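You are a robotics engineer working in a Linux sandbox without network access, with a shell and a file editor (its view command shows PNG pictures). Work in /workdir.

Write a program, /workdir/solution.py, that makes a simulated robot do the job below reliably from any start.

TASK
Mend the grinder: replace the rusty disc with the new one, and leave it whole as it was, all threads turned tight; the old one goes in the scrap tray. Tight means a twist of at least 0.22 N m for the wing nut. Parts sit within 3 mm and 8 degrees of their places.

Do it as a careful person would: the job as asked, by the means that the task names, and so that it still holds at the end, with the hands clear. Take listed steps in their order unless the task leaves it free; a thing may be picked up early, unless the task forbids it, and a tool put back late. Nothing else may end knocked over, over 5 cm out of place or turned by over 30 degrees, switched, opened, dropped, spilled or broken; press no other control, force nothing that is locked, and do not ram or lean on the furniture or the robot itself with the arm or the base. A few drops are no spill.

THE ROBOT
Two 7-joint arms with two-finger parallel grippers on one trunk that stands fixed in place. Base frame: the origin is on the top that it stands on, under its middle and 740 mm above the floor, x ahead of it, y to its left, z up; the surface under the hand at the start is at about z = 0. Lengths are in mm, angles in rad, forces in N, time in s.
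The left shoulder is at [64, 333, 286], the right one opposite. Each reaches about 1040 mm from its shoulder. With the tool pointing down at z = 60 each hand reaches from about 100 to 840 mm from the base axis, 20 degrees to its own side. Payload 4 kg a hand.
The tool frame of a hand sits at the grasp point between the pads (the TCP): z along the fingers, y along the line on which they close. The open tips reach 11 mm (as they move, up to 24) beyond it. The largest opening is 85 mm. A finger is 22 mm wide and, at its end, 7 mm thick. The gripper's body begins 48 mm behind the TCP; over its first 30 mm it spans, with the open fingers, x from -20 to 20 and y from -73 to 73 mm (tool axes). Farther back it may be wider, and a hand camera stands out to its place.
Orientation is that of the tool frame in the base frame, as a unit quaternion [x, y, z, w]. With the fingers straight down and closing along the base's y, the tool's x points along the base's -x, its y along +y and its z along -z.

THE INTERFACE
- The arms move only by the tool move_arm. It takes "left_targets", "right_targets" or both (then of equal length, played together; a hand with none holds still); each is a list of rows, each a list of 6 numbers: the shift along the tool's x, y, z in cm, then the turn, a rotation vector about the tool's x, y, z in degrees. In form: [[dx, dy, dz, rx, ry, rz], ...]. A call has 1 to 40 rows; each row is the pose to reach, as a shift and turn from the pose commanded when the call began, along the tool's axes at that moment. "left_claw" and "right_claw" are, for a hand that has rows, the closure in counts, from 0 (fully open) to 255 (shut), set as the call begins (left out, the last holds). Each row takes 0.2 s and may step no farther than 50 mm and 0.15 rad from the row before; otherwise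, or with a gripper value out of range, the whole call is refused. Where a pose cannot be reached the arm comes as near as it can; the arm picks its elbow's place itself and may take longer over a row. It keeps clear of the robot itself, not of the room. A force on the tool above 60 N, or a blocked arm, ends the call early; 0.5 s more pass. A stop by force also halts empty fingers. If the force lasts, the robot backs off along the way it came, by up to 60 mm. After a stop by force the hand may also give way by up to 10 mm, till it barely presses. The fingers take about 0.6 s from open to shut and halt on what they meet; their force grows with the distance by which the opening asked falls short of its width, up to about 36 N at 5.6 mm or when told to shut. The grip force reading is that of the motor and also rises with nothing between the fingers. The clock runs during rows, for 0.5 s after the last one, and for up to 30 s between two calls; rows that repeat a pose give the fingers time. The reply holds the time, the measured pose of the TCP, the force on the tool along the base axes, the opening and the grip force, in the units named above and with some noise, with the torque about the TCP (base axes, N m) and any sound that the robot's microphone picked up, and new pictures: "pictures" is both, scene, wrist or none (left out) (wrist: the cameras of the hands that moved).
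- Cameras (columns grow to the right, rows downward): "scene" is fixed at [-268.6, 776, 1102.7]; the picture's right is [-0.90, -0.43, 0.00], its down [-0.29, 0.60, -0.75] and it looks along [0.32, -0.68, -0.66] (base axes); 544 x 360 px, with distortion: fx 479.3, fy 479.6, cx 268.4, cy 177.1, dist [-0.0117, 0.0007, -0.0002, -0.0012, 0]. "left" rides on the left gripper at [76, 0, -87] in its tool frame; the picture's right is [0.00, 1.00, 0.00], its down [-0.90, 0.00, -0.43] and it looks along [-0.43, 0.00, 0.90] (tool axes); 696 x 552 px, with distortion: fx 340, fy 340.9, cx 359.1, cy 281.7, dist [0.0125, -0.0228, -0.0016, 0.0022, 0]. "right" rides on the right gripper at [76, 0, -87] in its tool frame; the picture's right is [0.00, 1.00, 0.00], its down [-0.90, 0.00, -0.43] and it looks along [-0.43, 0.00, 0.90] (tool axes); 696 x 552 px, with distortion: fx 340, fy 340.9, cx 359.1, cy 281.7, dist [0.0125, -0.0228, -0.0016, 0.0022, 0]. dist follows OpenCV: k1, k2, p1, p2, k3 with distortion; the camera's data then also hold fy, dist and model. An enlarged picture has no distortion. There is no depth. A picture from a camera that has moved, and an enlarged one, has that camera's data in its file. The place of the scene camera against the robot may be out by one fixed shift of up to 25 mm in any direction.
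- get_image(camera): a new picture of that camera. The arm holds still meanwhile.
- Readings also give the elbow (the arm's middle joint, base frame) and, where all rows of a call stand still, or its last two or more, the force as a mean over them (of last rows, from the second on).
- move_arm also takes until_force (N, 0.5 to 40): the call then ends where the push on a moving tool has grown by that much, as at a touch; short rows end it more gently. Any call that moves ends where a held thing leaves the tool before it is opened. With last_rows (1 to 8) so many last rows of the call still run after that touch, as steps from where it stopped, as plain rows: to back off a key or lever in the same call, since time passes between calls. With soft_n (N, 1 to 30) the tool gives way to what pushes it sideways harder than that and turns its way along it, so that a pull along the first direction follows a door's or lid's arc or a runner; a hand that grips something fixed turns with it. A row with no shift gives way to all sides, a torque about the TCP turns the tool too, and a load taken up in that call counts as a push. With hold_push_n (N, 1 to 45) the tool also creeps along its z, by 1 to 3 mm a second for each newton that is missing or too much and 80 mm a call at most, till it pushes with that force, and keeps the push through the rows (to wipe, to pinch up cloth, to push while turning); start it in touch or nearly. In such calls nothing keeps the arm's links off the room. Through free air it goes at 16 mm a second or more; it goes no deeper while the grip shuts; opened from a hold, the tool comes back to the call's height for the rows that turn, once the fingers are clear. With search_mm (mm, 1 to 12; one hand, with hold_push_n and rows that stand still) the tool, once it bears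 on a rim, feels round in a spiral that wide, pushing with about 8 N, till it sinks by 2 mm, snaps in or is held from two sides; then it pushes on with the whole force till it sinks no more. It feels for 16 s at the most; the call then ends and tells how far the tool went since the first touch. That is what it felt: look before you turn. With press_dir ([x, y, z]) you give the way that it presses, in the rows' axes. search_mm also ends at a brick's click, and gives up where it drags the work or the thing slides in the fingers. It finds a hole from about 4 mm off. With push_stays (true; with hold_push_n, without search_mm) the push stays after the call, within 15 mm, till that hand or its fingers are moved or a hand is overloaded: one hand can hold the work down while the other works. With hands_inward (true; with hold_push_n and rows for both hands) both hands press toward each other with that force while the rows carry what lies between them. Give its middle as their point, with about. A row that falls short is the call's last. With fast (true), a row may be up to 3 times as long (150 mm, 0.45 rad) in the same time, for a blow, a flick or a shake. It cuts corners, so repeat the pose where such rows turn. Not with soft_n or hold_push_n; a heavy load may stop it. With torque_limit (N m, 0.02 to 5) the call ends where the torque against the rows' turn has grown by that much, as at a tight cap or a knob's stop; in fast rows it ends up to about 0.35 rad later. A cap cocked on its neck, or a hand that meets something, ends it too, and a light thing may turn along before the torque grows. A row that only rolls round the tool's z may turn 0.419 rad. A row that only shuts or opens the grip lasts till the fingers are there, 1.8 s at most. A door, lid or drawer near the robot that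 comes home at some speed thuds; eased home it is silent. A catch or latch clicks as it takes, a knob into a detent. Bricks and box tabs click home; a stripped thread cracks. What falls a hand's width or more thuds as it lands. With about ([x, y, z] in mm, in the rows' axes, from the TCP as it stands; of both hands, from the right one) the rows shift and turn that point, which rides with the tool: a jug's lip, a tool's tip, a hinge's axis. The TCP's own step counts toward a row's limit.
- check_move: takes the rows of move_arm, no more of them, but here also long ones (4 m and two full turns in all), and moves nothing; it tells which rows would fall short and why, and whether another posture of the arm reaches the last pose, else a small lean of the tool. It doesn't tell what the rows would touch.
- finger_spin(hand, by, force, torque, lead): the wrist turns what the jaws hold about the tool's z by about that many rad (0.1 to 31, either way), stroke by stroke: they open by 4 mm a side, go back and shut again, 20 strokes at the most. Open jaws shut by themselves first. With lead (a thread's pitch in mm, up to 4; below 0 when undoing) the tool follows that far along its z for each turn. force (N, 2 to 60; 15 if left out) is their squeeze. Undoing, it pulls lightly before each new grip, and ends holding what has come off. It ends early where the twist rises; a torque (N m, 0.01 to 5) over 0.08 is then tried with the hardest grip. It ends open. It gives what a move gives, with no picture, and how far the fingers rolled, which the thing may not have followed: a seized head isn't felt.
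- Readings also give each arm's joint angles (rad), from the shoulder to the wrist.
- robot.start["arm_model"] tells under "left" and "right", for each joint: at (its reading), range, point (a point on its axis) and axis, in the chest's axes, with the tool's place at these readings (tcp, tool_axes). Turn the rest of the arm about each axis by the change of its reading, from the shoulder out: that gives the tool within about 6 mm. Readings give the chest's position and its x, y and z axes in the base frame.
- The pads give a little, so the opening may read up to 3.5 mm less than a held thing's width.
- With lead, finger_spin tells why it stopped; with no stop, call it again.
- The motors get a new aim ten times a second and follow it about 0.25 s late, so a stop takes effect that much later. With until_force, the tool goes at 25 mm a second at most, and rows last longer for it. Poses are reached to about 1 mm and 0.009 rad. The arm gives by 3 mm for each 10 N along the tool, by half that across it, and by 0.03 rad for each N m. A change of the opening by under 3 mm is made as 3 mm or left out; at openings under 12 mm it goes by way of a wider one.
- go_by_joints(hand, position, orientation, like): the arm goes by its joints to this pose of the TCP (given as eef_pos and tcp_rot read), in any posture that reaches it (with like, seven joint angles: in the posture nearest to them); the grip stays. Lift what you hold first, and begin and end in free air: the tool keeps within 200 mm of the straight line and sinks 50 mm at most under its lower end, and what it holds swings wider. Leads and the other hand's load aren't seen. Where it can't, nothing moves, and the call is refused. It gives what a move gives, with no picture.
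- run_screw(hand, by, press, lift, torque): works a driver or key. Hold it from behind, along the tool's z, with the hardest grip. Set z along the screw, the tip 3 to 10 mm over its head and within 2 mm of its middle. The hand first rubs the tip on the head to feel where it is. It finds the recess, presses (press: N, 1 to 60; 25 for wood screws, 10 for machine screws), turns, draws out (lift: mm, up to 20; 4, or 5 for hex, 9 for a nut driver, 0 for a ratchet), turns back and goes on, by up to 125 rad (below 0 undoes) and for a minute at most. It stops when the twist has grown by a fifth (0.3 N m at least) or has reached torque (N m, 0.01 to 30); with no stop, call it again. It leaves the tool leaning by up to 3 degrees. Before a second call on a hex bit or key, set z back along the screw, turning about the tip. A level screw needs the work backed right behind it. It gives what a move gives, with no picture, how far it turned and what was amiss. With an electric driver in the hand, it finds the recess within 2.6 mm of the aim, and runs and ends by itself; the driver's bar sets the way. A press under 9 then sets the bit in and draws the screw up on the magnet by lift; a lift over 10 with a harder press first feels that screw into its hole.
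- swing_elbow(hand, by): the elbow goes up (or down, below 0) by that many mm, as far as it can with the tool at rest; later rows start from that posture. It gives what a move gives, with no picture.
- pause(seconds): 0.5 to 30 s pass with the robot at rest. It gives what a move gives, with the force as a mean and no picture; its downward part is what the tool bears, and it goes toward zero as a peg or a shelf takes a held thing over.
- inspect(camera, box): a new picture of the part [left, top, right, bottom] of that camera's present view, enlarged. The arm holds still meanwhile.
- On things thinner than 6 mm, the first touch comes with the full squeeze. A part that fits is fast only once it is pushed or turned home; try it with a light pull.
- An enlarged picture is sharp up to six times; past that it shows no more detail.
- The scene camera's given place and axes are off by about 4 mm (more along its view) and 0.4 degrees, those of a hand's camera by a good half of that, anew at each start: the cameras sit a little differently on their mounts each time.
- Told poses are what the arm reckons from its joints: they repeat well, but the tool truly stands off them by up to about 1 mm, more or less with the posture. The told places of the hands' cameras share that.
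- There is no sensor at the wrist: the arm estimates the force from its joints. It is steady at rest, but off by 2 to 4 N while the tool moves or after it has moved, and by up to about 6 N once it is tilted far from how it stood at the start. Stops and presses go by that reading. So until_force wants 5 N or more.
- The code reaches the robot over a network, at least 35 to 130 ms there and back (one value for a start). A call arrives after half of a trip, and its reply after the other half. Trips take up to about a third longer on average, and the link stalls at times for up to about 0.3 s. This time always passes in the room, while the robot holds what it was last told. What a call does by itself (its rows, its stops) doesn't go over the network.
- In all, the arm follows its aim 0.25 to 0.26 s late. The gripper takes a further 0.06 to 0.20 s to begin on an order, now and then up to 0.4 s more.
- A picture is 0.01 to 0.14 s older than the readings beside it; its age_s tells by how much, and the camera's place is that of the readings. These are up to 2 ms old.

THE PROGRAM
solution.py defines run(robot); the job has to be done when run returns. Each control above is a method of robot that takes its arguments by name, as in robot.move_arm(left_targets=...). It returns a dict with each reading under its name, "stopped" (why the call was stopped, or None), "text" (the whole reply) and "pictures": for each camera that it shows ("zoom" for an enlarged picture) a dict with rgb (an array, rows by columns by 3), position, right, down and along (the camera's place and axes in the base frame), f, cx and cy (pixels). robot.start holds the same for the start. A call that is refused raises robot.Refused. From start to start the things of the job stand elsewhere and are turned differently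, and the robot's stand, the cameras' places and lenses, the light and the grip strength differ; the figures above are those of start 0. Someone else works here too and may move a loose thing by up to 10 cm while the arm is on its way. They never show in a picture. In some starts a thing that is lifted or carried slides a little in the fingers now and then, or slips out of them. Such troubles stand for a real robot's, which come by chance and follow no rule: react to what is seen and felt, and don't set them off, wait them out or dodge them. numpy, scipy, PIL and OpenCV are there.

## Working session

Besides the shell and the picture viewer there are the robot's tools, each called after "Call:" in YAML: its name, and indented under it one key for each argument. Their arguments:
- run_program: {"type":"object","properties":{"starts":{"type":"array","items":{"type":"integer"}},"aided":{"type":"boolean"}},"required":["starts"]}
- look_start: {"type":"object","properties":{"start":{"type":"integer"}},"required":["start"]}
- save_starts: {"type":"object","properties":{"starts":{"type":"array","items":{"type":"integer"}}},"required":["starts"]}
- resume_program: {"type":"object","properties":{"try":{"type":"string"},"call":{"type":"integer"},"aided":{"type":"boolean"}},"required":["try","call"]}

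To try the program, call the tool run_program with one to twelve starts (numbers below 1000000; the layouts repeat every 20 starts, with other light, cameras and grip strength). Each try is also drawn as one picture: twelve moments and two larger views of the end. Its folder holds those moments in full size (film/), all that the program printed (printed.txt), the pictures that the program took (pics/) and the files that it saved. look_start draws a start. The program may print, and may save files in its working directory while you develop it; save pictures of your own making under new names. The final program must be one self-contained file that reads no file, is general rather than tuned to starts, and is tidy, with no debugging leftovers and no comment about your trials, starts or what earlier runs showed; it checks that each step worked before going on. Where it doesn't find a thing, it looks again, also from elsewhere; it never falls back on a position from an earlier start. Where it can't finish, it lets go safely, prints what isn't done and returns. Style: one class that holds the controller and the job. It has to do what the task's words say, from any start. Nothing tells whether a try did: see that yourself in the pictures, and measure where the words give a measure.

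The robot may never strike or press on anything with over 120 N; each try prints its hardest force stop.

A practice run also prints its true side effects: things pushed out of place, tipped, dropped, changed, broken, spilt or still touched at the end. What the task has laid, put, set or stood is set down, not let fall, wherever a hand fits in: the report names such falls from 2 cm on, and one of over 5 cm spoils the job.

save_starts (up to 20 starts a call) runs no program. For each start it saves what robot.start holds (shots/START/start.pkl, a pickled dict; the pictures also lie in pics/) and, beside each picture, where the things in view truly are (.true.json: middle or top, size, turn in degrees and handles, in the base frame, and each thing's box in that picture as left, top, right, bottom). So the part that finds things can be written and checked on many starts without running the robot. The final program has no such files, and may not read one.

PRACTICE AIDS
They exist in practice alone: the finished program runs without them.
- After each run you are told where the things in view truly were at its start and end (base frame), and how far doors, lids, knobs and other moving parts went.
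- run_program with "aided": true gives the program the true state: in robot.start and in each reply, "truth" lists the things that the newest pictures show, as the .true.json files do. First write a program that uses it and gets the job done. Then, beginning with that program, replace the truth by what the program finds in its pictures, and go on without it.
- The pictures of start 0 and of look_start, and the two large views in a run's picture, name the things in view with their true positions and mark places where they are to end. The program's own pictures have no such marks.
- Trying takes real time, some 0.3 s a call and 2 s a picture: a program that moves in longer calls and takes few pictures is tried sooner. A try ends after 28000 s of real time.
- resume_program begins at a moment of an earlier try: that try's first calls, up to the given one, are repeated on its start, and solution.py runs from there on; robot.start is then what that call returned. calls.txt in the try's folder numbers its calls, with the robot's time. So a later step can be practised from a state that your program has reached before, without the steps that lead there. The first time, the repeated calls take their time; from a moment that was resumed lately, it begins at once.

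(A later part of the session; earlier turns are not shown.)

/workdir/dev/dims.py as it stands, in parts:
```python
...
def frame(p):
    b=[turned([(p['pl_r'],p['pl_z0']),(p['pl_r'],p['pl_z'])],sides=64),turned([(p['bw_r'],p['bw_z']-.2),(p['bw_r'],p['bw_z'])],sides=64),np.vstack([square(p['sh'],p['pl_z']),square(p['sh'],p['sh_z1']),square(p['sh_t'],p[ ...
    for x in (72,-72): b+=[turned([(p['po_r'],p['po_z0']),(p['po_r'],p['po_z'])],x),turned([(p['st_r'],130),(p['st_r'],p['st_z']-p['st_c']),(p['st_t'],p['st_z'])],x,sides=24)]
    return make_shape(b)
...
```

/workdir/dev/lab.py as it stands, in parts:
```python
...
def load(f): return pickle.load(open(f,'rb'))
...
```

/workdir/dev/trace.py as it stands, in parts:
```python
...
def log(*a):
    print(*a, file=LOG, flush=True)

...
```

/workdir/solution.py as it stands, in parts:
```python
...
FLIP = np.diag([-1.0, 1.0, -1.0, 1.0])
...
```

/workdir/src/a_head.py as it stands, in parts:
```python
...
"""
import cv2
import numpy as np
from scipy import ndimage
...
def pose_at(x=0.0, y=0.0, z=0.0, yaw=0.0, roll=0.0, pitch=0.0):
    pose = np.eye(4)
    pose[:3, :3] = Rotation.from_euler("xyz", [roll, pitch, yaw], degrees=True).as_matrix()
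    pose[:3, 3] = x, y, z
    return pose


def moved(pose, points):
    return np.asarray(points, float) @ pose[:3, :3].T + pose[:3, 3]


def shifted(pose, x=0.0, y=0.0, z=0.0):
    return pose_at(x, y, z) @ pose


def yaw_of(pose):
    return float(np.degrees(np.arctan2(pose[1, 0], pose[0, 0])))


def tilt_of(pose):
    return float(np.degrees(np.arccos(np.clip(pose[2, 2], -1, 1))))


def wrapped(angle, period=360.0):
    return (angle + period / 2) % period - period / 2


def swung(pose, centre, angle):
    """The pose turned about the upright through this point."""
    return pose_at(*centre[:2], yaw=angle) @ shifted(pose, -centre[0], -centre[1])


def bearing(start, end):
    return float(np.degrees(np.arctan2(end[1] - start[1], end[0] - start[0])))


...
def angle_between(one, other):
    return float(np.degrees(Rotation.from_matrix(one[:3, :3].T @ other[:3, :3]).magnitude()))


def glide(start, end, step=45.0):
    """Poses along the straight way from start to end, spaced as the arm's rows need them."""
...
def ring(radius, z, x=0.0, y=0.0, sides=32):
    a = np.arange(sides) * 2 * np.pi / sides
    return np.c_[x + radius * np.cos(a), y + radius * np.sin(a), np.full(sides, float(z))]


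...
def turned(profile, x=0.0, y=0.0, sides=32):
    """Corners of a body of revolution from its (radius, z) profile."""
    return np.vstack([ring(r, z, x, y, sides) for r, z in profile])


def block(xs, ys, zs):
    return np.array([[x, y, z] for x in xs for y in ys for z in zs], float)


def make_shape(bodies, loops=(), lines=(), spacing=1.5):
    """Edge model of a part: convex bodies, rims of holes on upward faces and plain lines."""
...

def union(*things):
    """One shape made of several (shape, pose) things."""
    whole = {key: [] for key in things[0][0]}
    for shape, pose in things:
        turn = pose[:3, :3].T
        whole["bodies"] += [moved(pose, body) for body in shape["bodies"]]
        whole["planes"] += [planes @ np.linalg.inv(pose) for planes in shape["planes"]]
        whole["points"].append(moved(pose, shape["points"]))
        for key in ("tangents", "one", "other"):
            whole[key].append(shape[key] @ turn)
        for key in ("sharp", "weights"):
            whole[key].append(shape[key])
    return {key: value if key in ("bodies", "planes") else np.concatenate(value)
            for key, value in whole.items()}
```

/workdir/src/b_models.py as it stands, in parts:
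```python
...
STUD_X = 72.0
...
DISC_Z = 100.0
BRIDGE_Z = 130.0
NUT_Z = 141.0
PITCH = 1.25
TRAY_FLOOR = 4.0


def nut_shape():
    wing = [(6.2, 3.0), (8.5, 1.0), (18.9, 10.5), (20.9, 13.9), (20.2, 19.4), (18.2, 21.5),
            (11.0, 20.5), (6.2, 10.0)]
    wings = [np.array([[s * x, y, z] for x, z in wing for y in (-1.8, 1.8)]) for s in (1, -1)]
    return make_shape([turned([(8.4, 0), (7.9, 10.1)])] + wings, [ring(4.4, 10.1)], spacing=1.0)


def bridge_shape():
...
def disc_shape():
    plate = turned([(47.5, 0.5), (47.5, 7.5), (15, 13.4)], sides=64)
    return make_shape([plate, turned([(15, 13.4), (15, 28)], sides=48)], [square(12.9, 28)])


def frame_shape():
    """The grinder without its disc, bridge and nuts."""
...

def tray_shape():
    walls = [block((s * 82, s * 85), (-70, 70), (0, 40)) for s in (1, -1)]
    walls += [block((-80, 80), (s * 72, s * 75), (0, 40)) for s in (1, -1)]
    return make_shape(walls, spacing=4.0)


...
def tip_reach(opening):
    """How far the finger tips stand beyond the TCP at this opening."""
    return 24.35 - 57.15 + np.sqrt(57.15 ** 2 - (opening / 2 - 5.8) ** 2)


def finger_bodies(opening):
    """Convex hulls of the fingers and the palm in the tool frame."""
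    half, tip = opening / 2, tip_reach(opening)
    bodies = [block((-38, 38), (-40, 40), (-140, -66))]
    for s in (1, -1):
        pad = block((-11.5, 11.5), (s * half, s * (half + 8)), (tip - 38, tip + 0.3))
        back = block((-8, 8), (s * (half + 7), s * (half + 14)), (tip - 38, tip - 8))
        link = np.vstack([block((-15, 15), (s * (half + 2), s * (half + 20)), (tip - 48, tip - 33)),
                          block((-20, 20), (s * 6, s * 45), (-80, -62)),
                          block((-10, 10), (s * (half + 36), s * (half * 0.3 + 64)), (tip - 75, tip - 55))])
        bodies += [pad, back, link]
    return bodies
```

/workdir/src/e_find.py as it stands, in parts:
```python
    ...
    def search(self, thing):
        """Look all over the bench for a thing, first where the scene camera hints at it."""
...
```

View /workdir/dev/t.png

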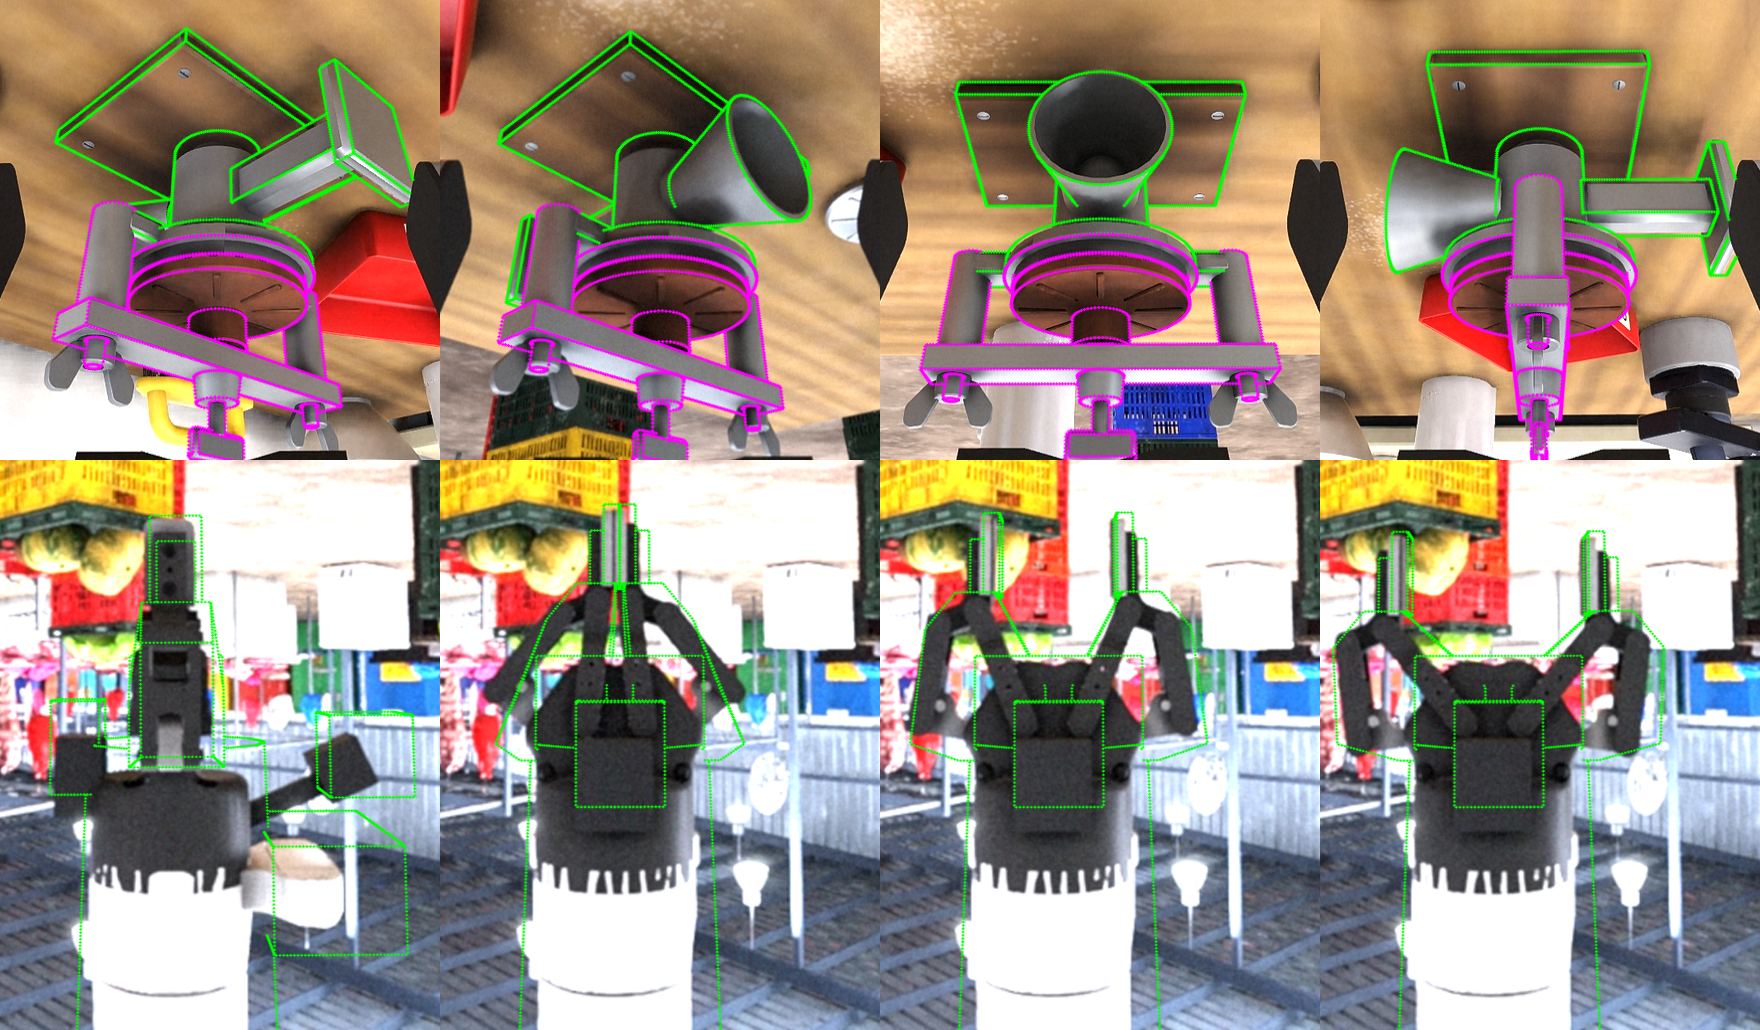

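```bash
cd /workdir && grep -v truth runs/012_start27/log.txt | grep -n " l [0-9]* \|check\|lay_aside\|found" | cut -c1-250 | head -30; sed -n '/^lay_aside/,/^set_down/p' runs/012_start27/log.txt | grep -v truth | cut -c1-200; cat dev/map.py; python3 - <<'E'
import pickle,numpy as np
d=pickle.load(open('/workdir/shots/0/start.pkl','rb'))
np.set_printoptions(precision=2,suppress=True)
for k,v in d['arm_model']['right'].items(): print(k,np.array(v).tolist())
E
```

```text
2:   #6 t3.2 l 9  (456.4 56.0 380.4 | r-0.1 p-0.1 y89.8) F[1.2, -0.4, -0.6] Tz0.02 o85.3 j7 0.96 el[203, 242, 671] 
3:   #9 t6.6 l 13  (456.3 56.0 381.4 | r0.0 p0.0 y-144.8) F[1.8, -0.4, 0.9] Tz0.02 o85.3 j7 -1.09 el[180, 205, 669] 
24:      found [('grinder', '(223.5 -70.0 0.3 | r0.0 p-0.2 y135.2)', np.float64(0.54)), ('new disc', '(259.9 -316.5 -0.7 | r0.0 p-0.2 y-16.2)', np.float64(0.79)), ('scrap tray', '(92.5 124.5 -1.7 | r-0.1 p-0.0 y137.5)', np.float64(0.56))]
29:   #18 t19.1 l 10  (291.7 268.9 419.7 | r-0.1 p0.2 y-133.1) F[2.4, 1.8, 1.7] Tz-0.05 o85.3 j7 -1.23 el[7, 400, 698] 
30:   #19 check right_targets 35 right hand would fall short: row 35 (row 35: the arm would meet the robot's body; short by 0.0 mm and 1.379 rad; another posture of the arm reaches the last pose)
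31:   #20 check right_targets 21 right hand would fall short: row 20, 21 (row 20: the arm would meet the robot's body; short by 0.0 mm and 1.361 rad; another posture of the arm reaches the last pose)
96:lay_aside t181.2 #77
110:   #86 check right_targets 24 right hand would fall short: row 1, 2, 3, 4, 5 (row 1: the arm would meet the other arm; short by 56.0 mm and 0.0 rad; another posture of the arm reaches the last pose)
lay_aside t181.2 #77
   #79 t184.7 r 14  (379.8 180.7 111.2 | r0.1 p0.2 y-102.3) F[0.1, -0.5, -0.4] Tz0.07 o16.8 j7 0.59 el[176, -24, 550] 
set_down t184.7 #80 (380.0 180.0 0.0 | r0.0 p0.0 y-105.7)
from lab import *
ims=[]
for r in sys.argv[1:]:
    h,m,o=load(f'/workdir/runs/{r}/map.pkl')
    im=cv2.applyColorMap((h*255/300).astype(np.uint8),cv2.COLORMAP_TURBO); im[m==0]//=3; im[o]=(120,120,120)
    im=cv2.resize(im[::-1,::-1],None,fx=4,fy=4,interpolation=cv2.INTER_NEAREST)
    for x,y in ((0,0),(60,330),(60,-330)): cv2.circle(im,(int((890-y)*.4),int((940-x)*.4)),18,(255,255,255),1)
    ims.append(im)
sheet(ims,2)
at [-0.85416, -0.09303, -0.33982, 1.55491, -0.03176, 1.67639, -2.62916]
range [[-3.05433, 3.05433], [-2.19911, 2.19911], [-3.05433, 3.05433], [0.03491, 2.53073], [-3.05433, 3.05433], [-2.04204, 2.04204], [-3.05433, 3.05433]]
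point [[60.0, -330.0, -128.3], [55.9, -333.5, 0.0], [38.3, -323.0, 209.5], [28.6, -302.7, 418.8], [212.4, -398.9, 440.1], [304.4, -450.4, 451.0], [304.2, -450.0, 283.6]]
axis [[0.0, 0.0, 1.0], [0.754, 0.6568, 0.0], [0.061, -0.07, -0.9957], [0.493, 0.8695, -0.0309], [-0.8668, 0.4878, -0.1033], [0.4904, 0.8715, 0.0006], [0.0015, -0.0016, 1.0]]
slides [False, False, False, False, False, False, False]
tcp [304.0, -449.7, 141.5]
tool_axes [[-1.0, 0.0, 0.0015], [0.0, 1.0, 0.0016], [-0.0015, 0.0016, -1.0]]
```

View /workdir/runs/012_start27/film.png

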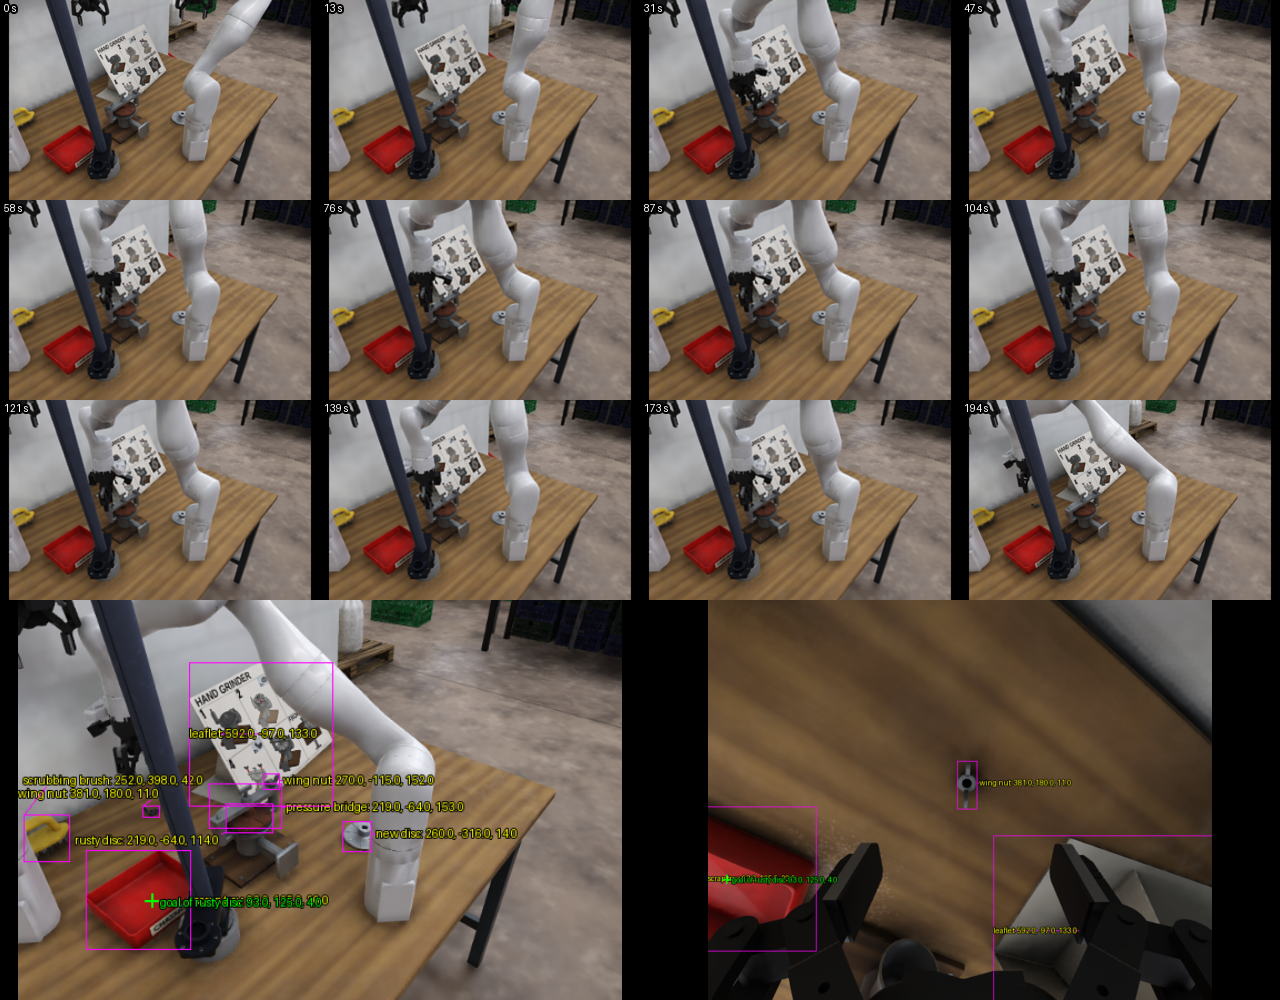

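```bash
cd /workdir && cat > dev/slides.py <<'E'
import re,sys,glob
for d in sorted(sum((glob.glob(f'/workdir/runs/{a}*') for a in sys.argv[1:]),[])):
    L=open(d+'/log.txt').read().split('\n'); prev=None; o=None; name=''
    for i,l in enumerate(L):
        m=re.search(r' o([\d.]+) j7',l)
        if m: o=float(m[1])
        if l.startswith(('take','unscrew','release')): prev=None; name=' '.join(l.split()[3:6])
        if l.startswith('sight_in_hand'):
            m=re.search(r'#(\d+) support ([\d.]+) at \((\S+) (\S+) (\S+) \| r(\S+) p(\S+) y(\S+)\)',L[i+1])
            if not m: continue
            v=[float(x) for x in m.groups()[2:]]
            if prev and (max(abs(a-b) for a,b in zip(v[:3],prev[:3]))>1.2 or max(abs(a-b) for a,b in zip(v[3:5],prev[3:5]))>4.5 or abs(o-po)>.6 or float(m[2])<.75):
                print(d[-11:],m[1],name[:16],m[2],prev,po,'->',v,o)
            prev=v; po=o
E
python3 dev/slides.py 011 012; sed -n 200,208p runs/012_start20/log.txt | grep -v truth | cut -c1-200;  sed -n 218,232p runs/012_start20/log.txt | cut -c1-200
```

```text
011_start10 146 second wing nut 0.96 [0.6, 0.5, -26.7, 4.4, -0.5, -17.0] 15.6 -> [0.6, 0.2, -29.3, 0.8, -0.0, -22.7] 15.6
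011_start10 290 first wing nut 0.95 [0.2, 0.0, -25.9, -0.5, -0.3, 0.1] 16.7 -> [0.2, 0.1, -28.3, 0.3, -0.5, -0.2] 16.7
012_start20 167 bridge (275.4 -2 0.88 [-0.5, -0.5, -56.2, -1.0, -1.1, 0.0] 7.7 -> [0.1, -0.2, -62.1, -0.5, -1.8, 0.1] 6.1
012_start20 235 new disc (274.2 0.88 [-0.4, 0.1, -40.3, -0.4, -0.3, -157.7] 30.1 -> [-0.3, 0.1, -40.4, -0.4, -0.3, -157.7] 29.4
012_start36 172 bridge (259.1 -4 0.91 [0.2, -0.4, -54.9, 0.5, 0.2, 179.8] 7.6 -> [0.2, 0.1, -60.3, 0.1, 0.3, -180.0] 6.0
012_start36 227 new disc (260.3 0.90 [0.4, 0.1, -41.4, -0.0, -0.3, 172.5] 30.0 -> [0.5, 0.1, -43.1, -0.0, -0.2, 175.3] 30.0
012_start36 256 bridge (259.9 -4 0.90 [-0.1, -0.1, -54.9, 0.2, 0.0, -179.8] 7.6 -> [-0.2, -0.0, -60.4, 0.2, 0.0, -179.9] 6.0
   #153 t370.9 r 1 {'right_claw': 255} (274.3 -288.6 184.2 | r0.2 p0.3 y135.2) F[2.3, 0.8, 2.7] Tz0.16 o7.7 j7 -0.99 el[49, -340, 706] 
sight_in_hand t370.9 #153  
      #154 support 0.90 at (-0.6 -0.3 -55.2 | r-0.4 p-0.4 y0.0)
      held at (275.0 -289.2 129.0 | r-0.2 p-0.1 y135.2)
   #155 t372.7 r 5  (273.7 -288.9 214.5 | r0.2 p0.3 y135.2) F[1.6, 0.1, -4.2] Tz0.06 o7.7 j7 -1.00 el[24, -350, 705] 
lay_aside t372.7 #155
   #157 t376.0 r 13  (438.3 -59.5 140.0 | r0.3 p0.3 y-164.4) F[2.3, -0.9, -3.0] Tz0.15 o7.7 j7 -0.38 el[245, -213, 645] 
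set_down t376.0 #158 (440.0 -60.0 0.0 | r0.0 p0.0 y-164.6)
!! remove_bridge: something is in the way of the bridge
let_go t380.7 #162
   #163 t383.1 r 9  (436.9 -60.2 226.2 | r1.0 p1.1 y-164.5) F[1.9, -0.2, -4.2] Tz0.02 o6.1 j7 -0.40 el[209, -237, 668] 
lay_aside t383.1 #163
   #165 t384.7 r 3  (438.3 -59.9 140.0 | r1.0 p1.1 y-165.0) F[1.3, -0.9, -3.3] Tz0.15 o6.1 j7 -0.42 el[243, -213, 647] 
set_down t384.7 #166 (440.0 -60.0 0.0 | r0.0 p0.0 y-164.6)
sight_in_hand t384.7 #166  
      #167 support 0.88 at (0.1 -0.2 -62.1 | r-0.5 p-1.8 y0.1)
      truth new disc [250.0, 1.0, 14.0] y76.0 t0 [0.0, 28.0]; pressure bridge [441.0, -61.0, 104.0] y-165.0 t1 [80.0, 128.0]; wing nut [501.0, -240.0, 11.0] y-131.0 t0 [0.0, 22.0]; wing nut [70.0, -65
      held at (439.6 -60.4 77.9 | r0.5 p-0.7 y-165.0)
   #168 t386.0 r 2  (439.0 -59.2 73.7 | r0.6 p2.0 y-164.9) F[3.1, -0.5, -2.1] Tz0.01 o6.1 j7 -0.44 el[272, -191, 622] 
   #169 t388.4 r 9 {'until_force': 6} (439.6 -59.6 59.6 | r0.6 p1.7 y-164.9) F[3.8, -1.3, 2.5] Tz0.18 o6.1 j7 -0.43 el[281, -187, 614] 
release t388.4 #169
   #170 t390.5 r 1 {'right_claw': 90} (439.4 -59.4 59.7 | r0.4 p1.6 y-164.9) F[2.2, -0.3, 0.8] Tz0.07 o55.7 j7 -0.43 el[281, -187, 614] 
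   #171 t392.1 r 5  (438.2 -60.1 142.6 | r0.3 p2.2 y-164.9) F[1.6, -0.3, -0.6] Tz-0.01 o55.7 j7 -0.42 el[239, -218, 650] 
```

```bash
cd /workdir && cp -r src dev/src_v1
python3 - <<'E'
p='src/a_head.py'; s=open(p).read()
s=s.replace('''def swung(pose, centre, angle):''','''def levelled(pose):
    """The upright pose at the same place and heading."""
    return pose_at(*pose[:3, 3], yaw_of(pose))


def backed(pose, by):
    return pose @ pose_at(z=by)


def swung(pose, centre, angle):''')
s=s.replace('''def union(*things):''','''def lowest(shape, pose):
    return float(moved(pose, np.vstack(shape["bodies"]))[:, 2].min())


def grounded(shape, pose):
    """The pose raised or lowered till the shape just rests on the bench."""
    return shifted(pose, z=-lowest(shape, pose))


def gap_between(shape, pose, things, enough=30.0):
    """Least distance from a shape to the (shape, pose) things; below 0 where they overlap."""
    least = enough
    for other, place in things:
        relative = np.linalg.inv(place) @ pose
        for edges, solid, motion in ((shape, other, relative), (other, shape, np.linalg.inv(relative))):
            points = moved(motion, edges["points"])
            for body, planes in zip(solid["bodies"], solid["planes"]):
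                margin = max(least, 0)
                near = np.all((points > body.min(axis=0) - margin) & (points < body.max(axis=0) + margin), axis=1)
                if near.any():
                    least = min(least, (points[near] @ planes[:, :3].T + planes[:, 3]).max(axis=1).min())
    return float(least)


def union(*things):''')
open(p,'w').write(s)

p='src/b_models.py'; s=open(p).read()
s=s.replace('''def tray_shape():''','''def stand_shape():
    """What carries the grinder's frame: the column, with the funnel on one side and the leg on the other."""
    funnel = moved(pose_at(z=49, roll=-90), turned([(18, 25), (36, 83)]))
    return make_shape([turned([(28, 10), (28, 85)]), turned([(53, 85), (53, 93)]), funnel,
                       block((-STUD_X, STUD_X), (-10, 10), (81, 92)), block((-14, 14), (-103, -25), (38, 60)),
                       block((-27, 27), (-113, -103), (20, 79))], spacing=3.0)


def slab_shape(x, y, top):
    return make_shape([block((-x, x), (-y, y), (top - 10, top))], spacing=x / 25)


def tray_shape():''')
i=s.index('def finger_bodies')
s=s[:i]+'''def gripper_bodies(opening):
    """Convex hulls of the fingers and what they hang on, in the tool frame."""
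    half, tip = opening / 2, tip_reach(opening)
    bodies = [block((-22, 22), (-40, 40), (-97, -48))]
    for s in (1, -1):
        pad = np.vstack([block((-11, 11), (s * half, s * (half + 7.5)), (tip - 38, tip - 4)),
                         block((-7, 7), (s * half, s * (half + 7.5)), (tip,))])
        back = block((-8, 8), (s * (half + 7), s * (half + 14)), (tip - 38, tip - 8))
        link = np.vstack([block((-15, 15), (s * (half + 2), s * (half + 20)), (tip - 48, tip - 35)),
                          block((-20, 20), (s * 6, s * 45), (-95, -62)),
                          block((-14, 14), (s * (half + 34),), (tip - 55,)),
                          block((-14, 14), (s * (half * 0.4 + 57),), (-88,))])
        bodies += [pad, back, link]
    return bodies


@functools.cache
def hand_shape(opening):
    """The gripper with its camera and the wrist, in the hand's frame."""
    bodies = [turned([(41, -97), (48, -350)], sides=12), block((-57, -35), (-18, 18), (-122, -84)),
              block((35, 95), (-14, 14), (-120, -83)), block((35, 78), (-45, 45), (-168, -130))]
    return make_shape([moved(FLIP, body) for body in bodies + gripper_bodies(opening)], spacing=6.0)
'''
s=s.replace('TRAY_FLOOR = 4.0\n','TRAY_FLOOR = 4.0\nFLIP = np.diag([-1.0, 1.0, -1.0, 1.0])\n')
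open(p,'w').write(s)
p='src/a_head.py'; s=open(p).read()
s=s.replace('import cv2\n','import functools\n\nimport cv2\n')
open(p,'w').write(s)
E
cat > src/c_motion.py <<'E'


def make_holds(z, width, depth, yaws, leans):
    """Ways to hold a part with the finger tips that far past the point at height z of its axis.

    Each has the hand's pose in the part's frame and the opening that holds the part. Only a
    straight one, with the hand right behind the part, serves to fit it.
    """
    return [{"pose": backed(pose_at(z=z, yaw=yaw, pitch=lean), tip_reach(width) - depth), "width": width,
             "spare": depth - 2, "straight": lean == 0 and (len(yaws) > 2 or yaw % 180 == 0)}
            for yaw in yaws for lean in leans]


def make_part(name, shape, marks, period, radius, seat=None, holds=(), rolls=(0,), peek=(0, 0, 0)):
    """What is known of a thing.

    marks: a colour with points that a picture shows in it, and the same for its surroundings;
    period: the turn after which it looks the same; seat: its place on the grinder; rolls: how it
    can come to rest; peek: where the hand waits, from the seat, to see past it.
    """
    rests = [grounded(shape, pose_at(roll=roll)) for roll in rolls]
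    rests = [shifted(rest, y=-moved(rest, marks[0][1])[:, 1].mean()) for rest in rests]
    return {"name": name, "kind": name.split()[-1], "shape": shape, "marks": marks, "period": period,
            "radius": radius, "seat": seat, "holds": holds, "rests": rests, "peek": peek,
            "pose": None, "mounted": False, "lost": False, "grasp": None}


def make_nut(name, x):
    marks = [("metal", np.vstack([ring(5.5, 8, sides=8), block((-17, -12, 12, 17), (0,), (12, 18))])),
             ("plain", np.vstack([block((-20, -8, 8, 20), (-19, 19), (5,)),
                                  block((-32, 32), (-6, 6), (10,))]))]
    holds = (make_holds(7, NUT_WIDTH, 5.1, (0, 180), (0, -20, 20, -40, 40))
             + make_holds(15, 41.8, 8, (90, 270), range(-180, 180, 10)))
    return make_part(name, nut_shape(), marks, 180, 21, pose_at(x, 0, NUT_Z), holds, (0, 118), (20, 0, 25))


def make_bridge():
    marks = [("metal", block(np.linspace(-80, 80, 11), (-7, 0, 7), (6,))),
             ("plain", np.vstack([block((-80, -55, -30, 30, 55, 80), (-22, 22), (5,)),
                                  block((-96, 96), (-8, 0, 8), (5,))]))]
    holds = (make_holds(40, 7.7, 14.5, (0, 180), (0, -20, 20))
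             + make_holds(40, 32, 10, (90, 270), range(-120, 121, 10)))
    return make_part("bridge", bridge_shape(), marks, 180, 87, pose_at(z=BRIDGE_Z), holds, (0, 90), (0, 30, 38))


def make_disc(name, colour):
    marks = [(colour, np.vstack([ring(24, 11, sides=8), ring(41, 7, sides=16)])),
             ("plain", ring(57, 4, sides=24))]
    holds = make_holds(24, 29.7, 8.4, range(0, 360, 30), (0, -20, 20))
    return make_part(name, disc_shape(), marks, 90, 48, pose_at(z=DISC_Z), holds, peek=(55, 0, 65))


def make_tray():
    def border(x, y, z):
        return np.vstack([block(np.linspace(-x, x, 5), (-y, y), (z,)),
                          block((-x, x), np.linspace(-y, y, 5)[1:-1], (z,))])

    marks = [("red", border(74, 64, 35)), ("not red", border(100, 90, 25))]
    return make_part("scrap tray", tray_shape(), marks, 180, 113)


def make_grinder():
    """The whole grinder as it stands at the start."""
    shape = union((frame_shape(), np.eye(4)), (disc_shape(), pose_at(z=DISC_Z)),
                  (bridge_shape(), pose_at(z=BRIDGE_Z)))
    marks = [("rust", block((-22, -8, 8, 22), (-36, -27, 27, 36), (110,))),
             ("metal", block(np.linspace(-80, 80, 11), (-6, 6), (138,)))]
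    return {**make_part("grinder", shape, marks, 180, 125), "rests": [np.eye(4)]}


# ---------------------------------------------------------------- the robot

HANDS = ("left", "right")
OPEN, AJAR, SHUT = 0, 90, 255
CELL = 10.0
LAYERS = np.arange(5.0, 290.0, 20.0)
CORNER = np.array([-400.0, -900.0])
CELLS = (135, 180)
ON_A_PLANE = (3, 3, 0.3, 0.1, 0.1, 8)


class GrinderMender:
    """Controller of the two arms, their eyes and the job."""

    def __init__(self, robot):
        self.robot = robot
        self.state = robot.start
        self.aim = {hand: self.hand_pose(hand) for hand in HANDS}
        self.base, self.sense = {}, {}
        for hand in HANDS:
            model = robot.start["arm_model"][hand]
            self.base[hand] = np.add(model["point"][0], robot.start["chest position"])[:2]
            self.sense[hand] = np.sign(model["axis"][6][2])
        self.posts = [np.zeros(2), *self.base.values()]
        self.mount, self.correction, self.wood = {}, {}, {}
        cells = np.stack(np.meshgrid(*map(np.arange, CELLS), indexing="ij"), axis=-1)
        self.ground = CORNER + CELL * cells
        self.free = np.zeros((*CELLS, len(LAYERS)), bool)
        self.clutter = self.margins = None

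        self.frame, self.stand = frame_shape(), stand_shape()
        self.trunk = make_shape([turned([(50, 0), (50, 300)], *post, 16) for post in self.posts], spacing=6.0)
        self.bench, self.plate = slab_shape(3000, 3000, 0), slab_shape(84, 61, 10)
        self.tray_floor = slab_shape(85, 75, TRAY_FLOOR)
        self.grinder, self.tray, self.bridge = make_grinder(), make_tray(), make_bridge()
        self.rusty, self.new = make_disc("rusty disc", "rust"), make_disc("new disc", "metal")
        self.nuts = [make_nut("first wing nut", STUD_X), make_nut("second wing nut", -STUD_X)]
        self.parts = [*self.nuts, self.bridge, self.rusty, self.new]
        for part in (*self.nuts, self.bridge, self.rusty):
            part["mounted"] = True
        self.hand = None
        self.held = None

    # ------------------------------------------------------------ readings

    def hand_pose(self, hand=None):
        hand = hand or self.hand
        tool = pose_at(*self.state[f"{hand}_eef_pos"])
        tool[:3, :3] = Rotation.from_quat(self.state[f"{hand}_tcp_rot"]).as_matrix()
        return tool @ FLIP

    def held_pose(self):
        return self.hand_pose() @ self.held["grasp"]

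    def opening(self, hand=None):
        return self.state[f"{hand or self.hand}_opening"]

    def twist(self, hand, pose=None):
        """How far the wrist is rolled from the middle of its range, now or at that pose."""
        if pose is None:
            return self.sense[hand] * np.degrees(self.state[f"{hand}_joint angles"][6])
        return wrapped(yaw_of(pose) - bearing(self.base[hand], pose[:2, 3]) - 180)

    def twisted(self, hand, point, twist):
        """The upright hand pose at this point that rolls the wrist so far."""
        return pose_at(*point, yaw=bearing(self.base[hand], point) + 180 + twist)

    # ------------------------------------------------------------ what is in the way

    def seat_of(self, part):
        return self.grinder["pose"] @ part["seat"]

    def floors(self):
        """What things can lie on, as (shape, pose), from the lowest up."""
        floors = [(self.bench, np.eye(4)), (self.tray_floor, self.tray["pose"]), (self.plate, self.grinder["pose"])]
        return [floor for floor in floors if floor[1] is not None]

    def floor_level(self, points):
        levels = np.zeros(len(points))
        for shape, pose in self.floors():
            size = shape["bodies"][0].max(axis=0)
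            levels[np.all(np.abs(moved(np.linalg.inv(pose), points)[:, :2]) < size[:2], axis=1)] = size[2]
        return levels

    def metalwork(self, but=None):
        """The grinder and its parts where they are known to be, as (shape, pose)."""
        things = [(part["shape"], part["pose"]) for part in self.parts
                  if part is not but and part is not self.held and not part["lost"]]
        things += [(self.frame, self.grinder["pose"]), (self.stand, self.grinder["pose"])]
        return [thing for thing in things if thing[1] is not None and but is not self.grinder]

    def obstacles(self, but=None):
        known = self.tray is not but and self.tray["pose"] is not None
        return self.metalwork(but) + [(self.tray["shape"], self.tray["pose"])] * known

    @staticmethod
    def cells_of(points):
        cells = np.round((np.asarray(points)[..., :2] - CORNER) / CELL).astype(np.int32)
        return np.clip(cells, 0, np.array(CELLS, np.int32) - 1)

    def on_map(self, values, points):
        cells = self.cells_of(points)
        return values[cells[..., 0], cells[..., 1]]

    def highest(self, heights, points, radius):
        """The map's greatest height within this distance of each point."""
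        around = np.vstack([[0, 0, 0], *(ring(r, 0, sides=int(r / 1.5)) for r in np.arange(radius, 5, -10))])
        return self.on_map(heights, np.asarray(points)[..., None, :2] + around[:, :2]).max(axis=-1)

    def skyline(self):
        """The map of heights with the known things drawn in."""
        heights = np.minimum(self.clutter, LAYERS[-1])
        for shape, pose in self.obstacles():
            for body in shape["bodies"]:
                corners = moved(pose, body)
                outline = cv2.convexHull(self.cells_of(corners)[:, ::-1].copy())
                heights = np.maximum(heights, cv2.fillConvexPoly(np.zeros(CELLS), outline, corners[:, 2].max()))
        return heights

    def safe_levels(self, hand, points):
        """How high the TCP has to be over these points to pass."""
        heights, reach, hang = self.skyline(), 55, 25
        if self.held and hand == self.hand:
            reach = max(reach, self.held["radius"] + 15)
            hang = max(hang, -lowest(self.held["shape"], self.held["grasp"]))
        return np.maximum(self.highest(heights, points, reach) + hang + 15, self.highest(heights, points, 120) - 25)

    def room(self, shape, poses, but=None):
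        """How far a shape keeps from all but the floors at these poses, up to 30 mm."""
        things = self.obstacles(but) + [(self.trunk, np.eye(4))]
        least = 30.0
        for pose in poses:
            points = moved(pose, shape["points"])
            clutter = self.on_map(self.clutter, points)
            least = np.min((points[:, 2] - clutter)[clutter > 0], initial=least)
            least = gap_between(shape, pose, things, least)
            if least < 0:
                break
        return least

    def crowding(self, pose):
        """How far the hand's camera or knuckles would reach into anything at this pose."""
        points = moved(pose, np.vstack([block((-120, -95, -70), (-40, 0, 40), (60,)),
                                        block((-25, 25), (-85, 85), (40,))]))
        posts = np.linalg.norm(np.array(self.posts) - points[1, :2], axis=1).min()
        return np.clip(np.max(self.on_map(self.clutter, points) - points[:, 2]), 0, 150) + max(0.0, 130 - posts)

    # ------------------------------------------------------------ moving

    def rows(self, hand, poses):
        back = FLIP @ np.linalg.inv(self.aim[hand])
        steps = [back @ pose @ FLIP for pose in poses]
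        return {f"{hand}_targets": [
            np.r_[step[:3, 3] / 10, Rotation.from_matrix(step[:3, :3]).as_rotvec(degrees=True)].tolist()
            for step in steps]}

    def play(self, poses, claw=None, hand=None, **options):
        """Take a hand through these poses. Returns why it stopped short, or None."""
        hand = hand or self.hand
        if claw is not None:
            options[f"{hand}_claw"] = claw
        for first in range(0, len(poses), 40):
            chunk = poses[first:first + 40]
            self.state = self.robot.move_arm(**self.rows(hand, chunk), **options)
            self.aim[hand] = chunk[-1]
            stop = self.state["stopped"] or ("out of reach" in self.state["text"] and "out of reach")
            if stop or "hold_push_n" in options:
                self.aim[hand] = self.hand_pose(hand)
            if self.held and self.opening() < 1.5:
                raise RuntimeError(f"the {self.lose()['name']} slipped out of the fingers")
            if stop:
                return stop
        return None

    def lose(self):
        """Note that the held part is no longer in the hand and has to be looked for."""
        part = self.held
        part["pose"], part["lost"], self.held = self.held_pose(), True, None
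        return part

    def follow(self, poses, claw=None, hand=None):
        stop = self.play(poses, claw, hand)
        if stop:
            raise RuntimeError(f"the arm did not get through ({stop})")

    def go(self, pose, claw=None, step=45.0):
        self.follow(glide(self.aim[self.hand], pose, step), claw)

    def rise(self, by, step=20.0):
        self.go(shifted(self.aim[self.hand], z=by), step=step)

    def back_off(self, by, step=20.0):
        self.go(backed(self.aim[self.hand], by), step=step)

    def grip(self, claw):
        self.follow([self.aim[self.hand]], claw)

    def settle(self, pose, claw=None):
        """Go to a pose and correct what the readings show to be left over at the finger tips."""
        self.go(pose, claw, step=25.0)
        for _ in range(3):
            miss = moved(pose, [0, 0, -25]) - moved(self.hand_pose(), [0, 0, -25])
            if np.linalg.norm(miss * [1, 1, 0.4]) < 0.55 or np.linalg.norm(miss) > 4:
                break
            self.go(shifted(self.aim[self.hand], *0.7 * miss))

    def feel(self, pose, force):
        """Go gently toward a pose till something bears on the hand. Returns how far it stays short."""
        aim = self.aim[self.hand]
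        self.play(glide(aim, pose, max(2.0, np.linalg.norm(pose[:3, 3] - aim[:3, 3]) / 24)), until_force=force)
        return float(np.linalg.norm(pose[:3, 3] - self.hand_pose()[:3, 3]))

    def lower(self, depth, force):
        return self.feel(shifted(self.aim[self.hand], z=-depth), force)

    def rolled(self, start, angle):
        """Poses that roll the hand about its own axis."""
        count = max(1, int(np.ceil(abs(angle) / 10.01)))
        return [start @ pose_at(yaw=angle * k / count) for k in range(1, count + 1)]

    def track(self, start, end, count=2):
        """A level way between two points that bends round the trunk and the arms' bases."""
        points = np.linspace(start, end, max(count, int(np.linalg.norm(end - start) // 28) + 2))
        for post in self.posts:
            keep = min(230.0, np.linalg.norm(start - post), np.linalg.norm(end - post))
            away = points - post
            distance = np.linalg.norm(away, axis=1, keepdims=True) + 1e-6
            points = post + away * np.maximum(1, keep / distance)
        return points

    def route(self, hand, goal):
        """Poses that take a hand to the goal, upright and no higher than the way calls for."""
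        start = self.aim[hand]
        sweep = wrapped(bearing(self.base[hand], goal[:2, 3]) - bearing(self.base[hand], start[:2, 3]))
        twist = self.twist(hand) if tilt_of(start) < 10 else self.twist(hand, start)
        turn = self.twist(hand, goal) - twist + sweep
        turn += wrapped(yaw_of(goal) - yaw_of(start) - turn)
        track = self.track(start[:2, 3], goal[:2, 3], int(abs(turn) / 7.9) + 2)
        levels = np.maximum(self.safe_levels(hand, track), min(start[2, 3], goal[2, 3]))
        levels[[0, -1]] = np.maximum(levels[[0, -1]], [start[2, 3], goal[2, 3]])
        heights = np.max(levels - 1.2 * np.linalg.norm(track[:, None] - track, axis=2), axis=1)
        marks = [start, shifted(start, z=heights[0] - start[2, 3])]
        marks += [pose_at(*point, z, yaw_of(start) + turn * share)
                  for point, z, share in zip(track, heights, np.linspace(0, 1, len(track)))]
        marks += [shifted(goal, z=heights[-1] - goal[2, 3]), goal]
        poses = [start]
        for mark in marks:
            if np.linalg.norm(mark[:3, 3] - poses[-1][:3, 3]) > 1 or angle_between(mark, poses[-1]) > 2:
                poses += glide(poses[-1], mark)
        return poses[1:] + [goal]

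    def travel(self, goal, claw=None, hand=None):
        self.follow(self.route(hand or self.hand, goal), claw, hand)

    def reachable(self, hand, poses):
        picked = poses[::-1][::len(poses) // 40 + 1][::-1]
        try:
            return "every row is in reach" in self.robot.check_move(**self.rows(hand, picked))["text"]
        except self.robot.Refused:
            return False

    def choose(self, hand, options, limit=14):
        """The cheapest of the (cost, poses, ...) options whose poses the hand can go through."""
        def cost(option):
            twist = self.twist(hand, option[1][0])
            return (option[0] + 0.1 * abs(twist - self.twist(hand)) + 0.1 * abs(twist)
                    + 3 * max(0, abs(twist) - 145) + 3 * max(map(self.crowding, option[1][::3])))

        for option in sorted(options, key=cost)[:limit]:
            self.make_room(hand, option[1])
            if self.reachable(hand, self.route(hand, option[1][0]) + option[1][1:]):
                return option
        return None

    def make_room(self, hand, poses):
        """Move the other hand up and away from where this one is going to work."""
        idle = HANDS[1 - HANDS.index(hand)]
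        shares = np.linspace(0.4, 1, 5)[:, None]
        base, now = self.base[idle], self.aim[idle][:2, 3]
        places = [backed(pose, by)[:2, 3] for pose in (self.aim[hand], poses[0], poses[-1]) for by in (0, 310)]
        work = np.vstack([self.base[hand] + shares * (place - self.base[hand]) for place in places])

        def room(point):
            arm = base + shares * (point - base)
            return min(320.0, np.linalg.norm(arm[:, None] - work, axis=2).min())

        options = []
        for radius in (150, 230, 320):
            for point in base + ring(radius, 0, sides=24)[:, :2]:
                if room(point) > room(now) + 35 and np.linalg.norm(point) > 200 and abs(bearing(base, point)) < 140:
                    walls = self.highest(self.clutter, self.track(now, point), 115) > LAYERS[-1]
                    if not walls[np.argmin(walls):].any():
                        pose = self.twisted(idle, (*point, 480), np.clip(self.twist(idle), -150, 150))
                        options.append((0.15 * np.linalg.norm(point - now) - room(point), pose))
        for _, pose in sorted(options, key=lambda option: option[0])[:8]:
            if self.reachable(idle, self.route(idle, pose)):
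                return self.travel(pose, hand=idle)

    def hands_for(self, places):
        """The hands, that one first which lies best for these places."""
        def strain(hand):
            reach = np.linalg.norm(np.array(places) - self.base[hand], axis=1)
            awkward = np.maximum(0, reach - 560) + 4 * np.maximum(0, 225 - reach)
            return np.max(0.2 * reach + awkward) - 60 * (hand == self.hand)

        return [self.hand] if self.held else sorted(HANDS, key=strain)

E
sed -i 's/^TRAY_FLOOR = 4.0/NUT_WIDTH = 16.3\nNUT_GRIP = 26.0\nTRAY_FLOOR = 4.0/' src/b_models.py
```

```text
(no output)
```

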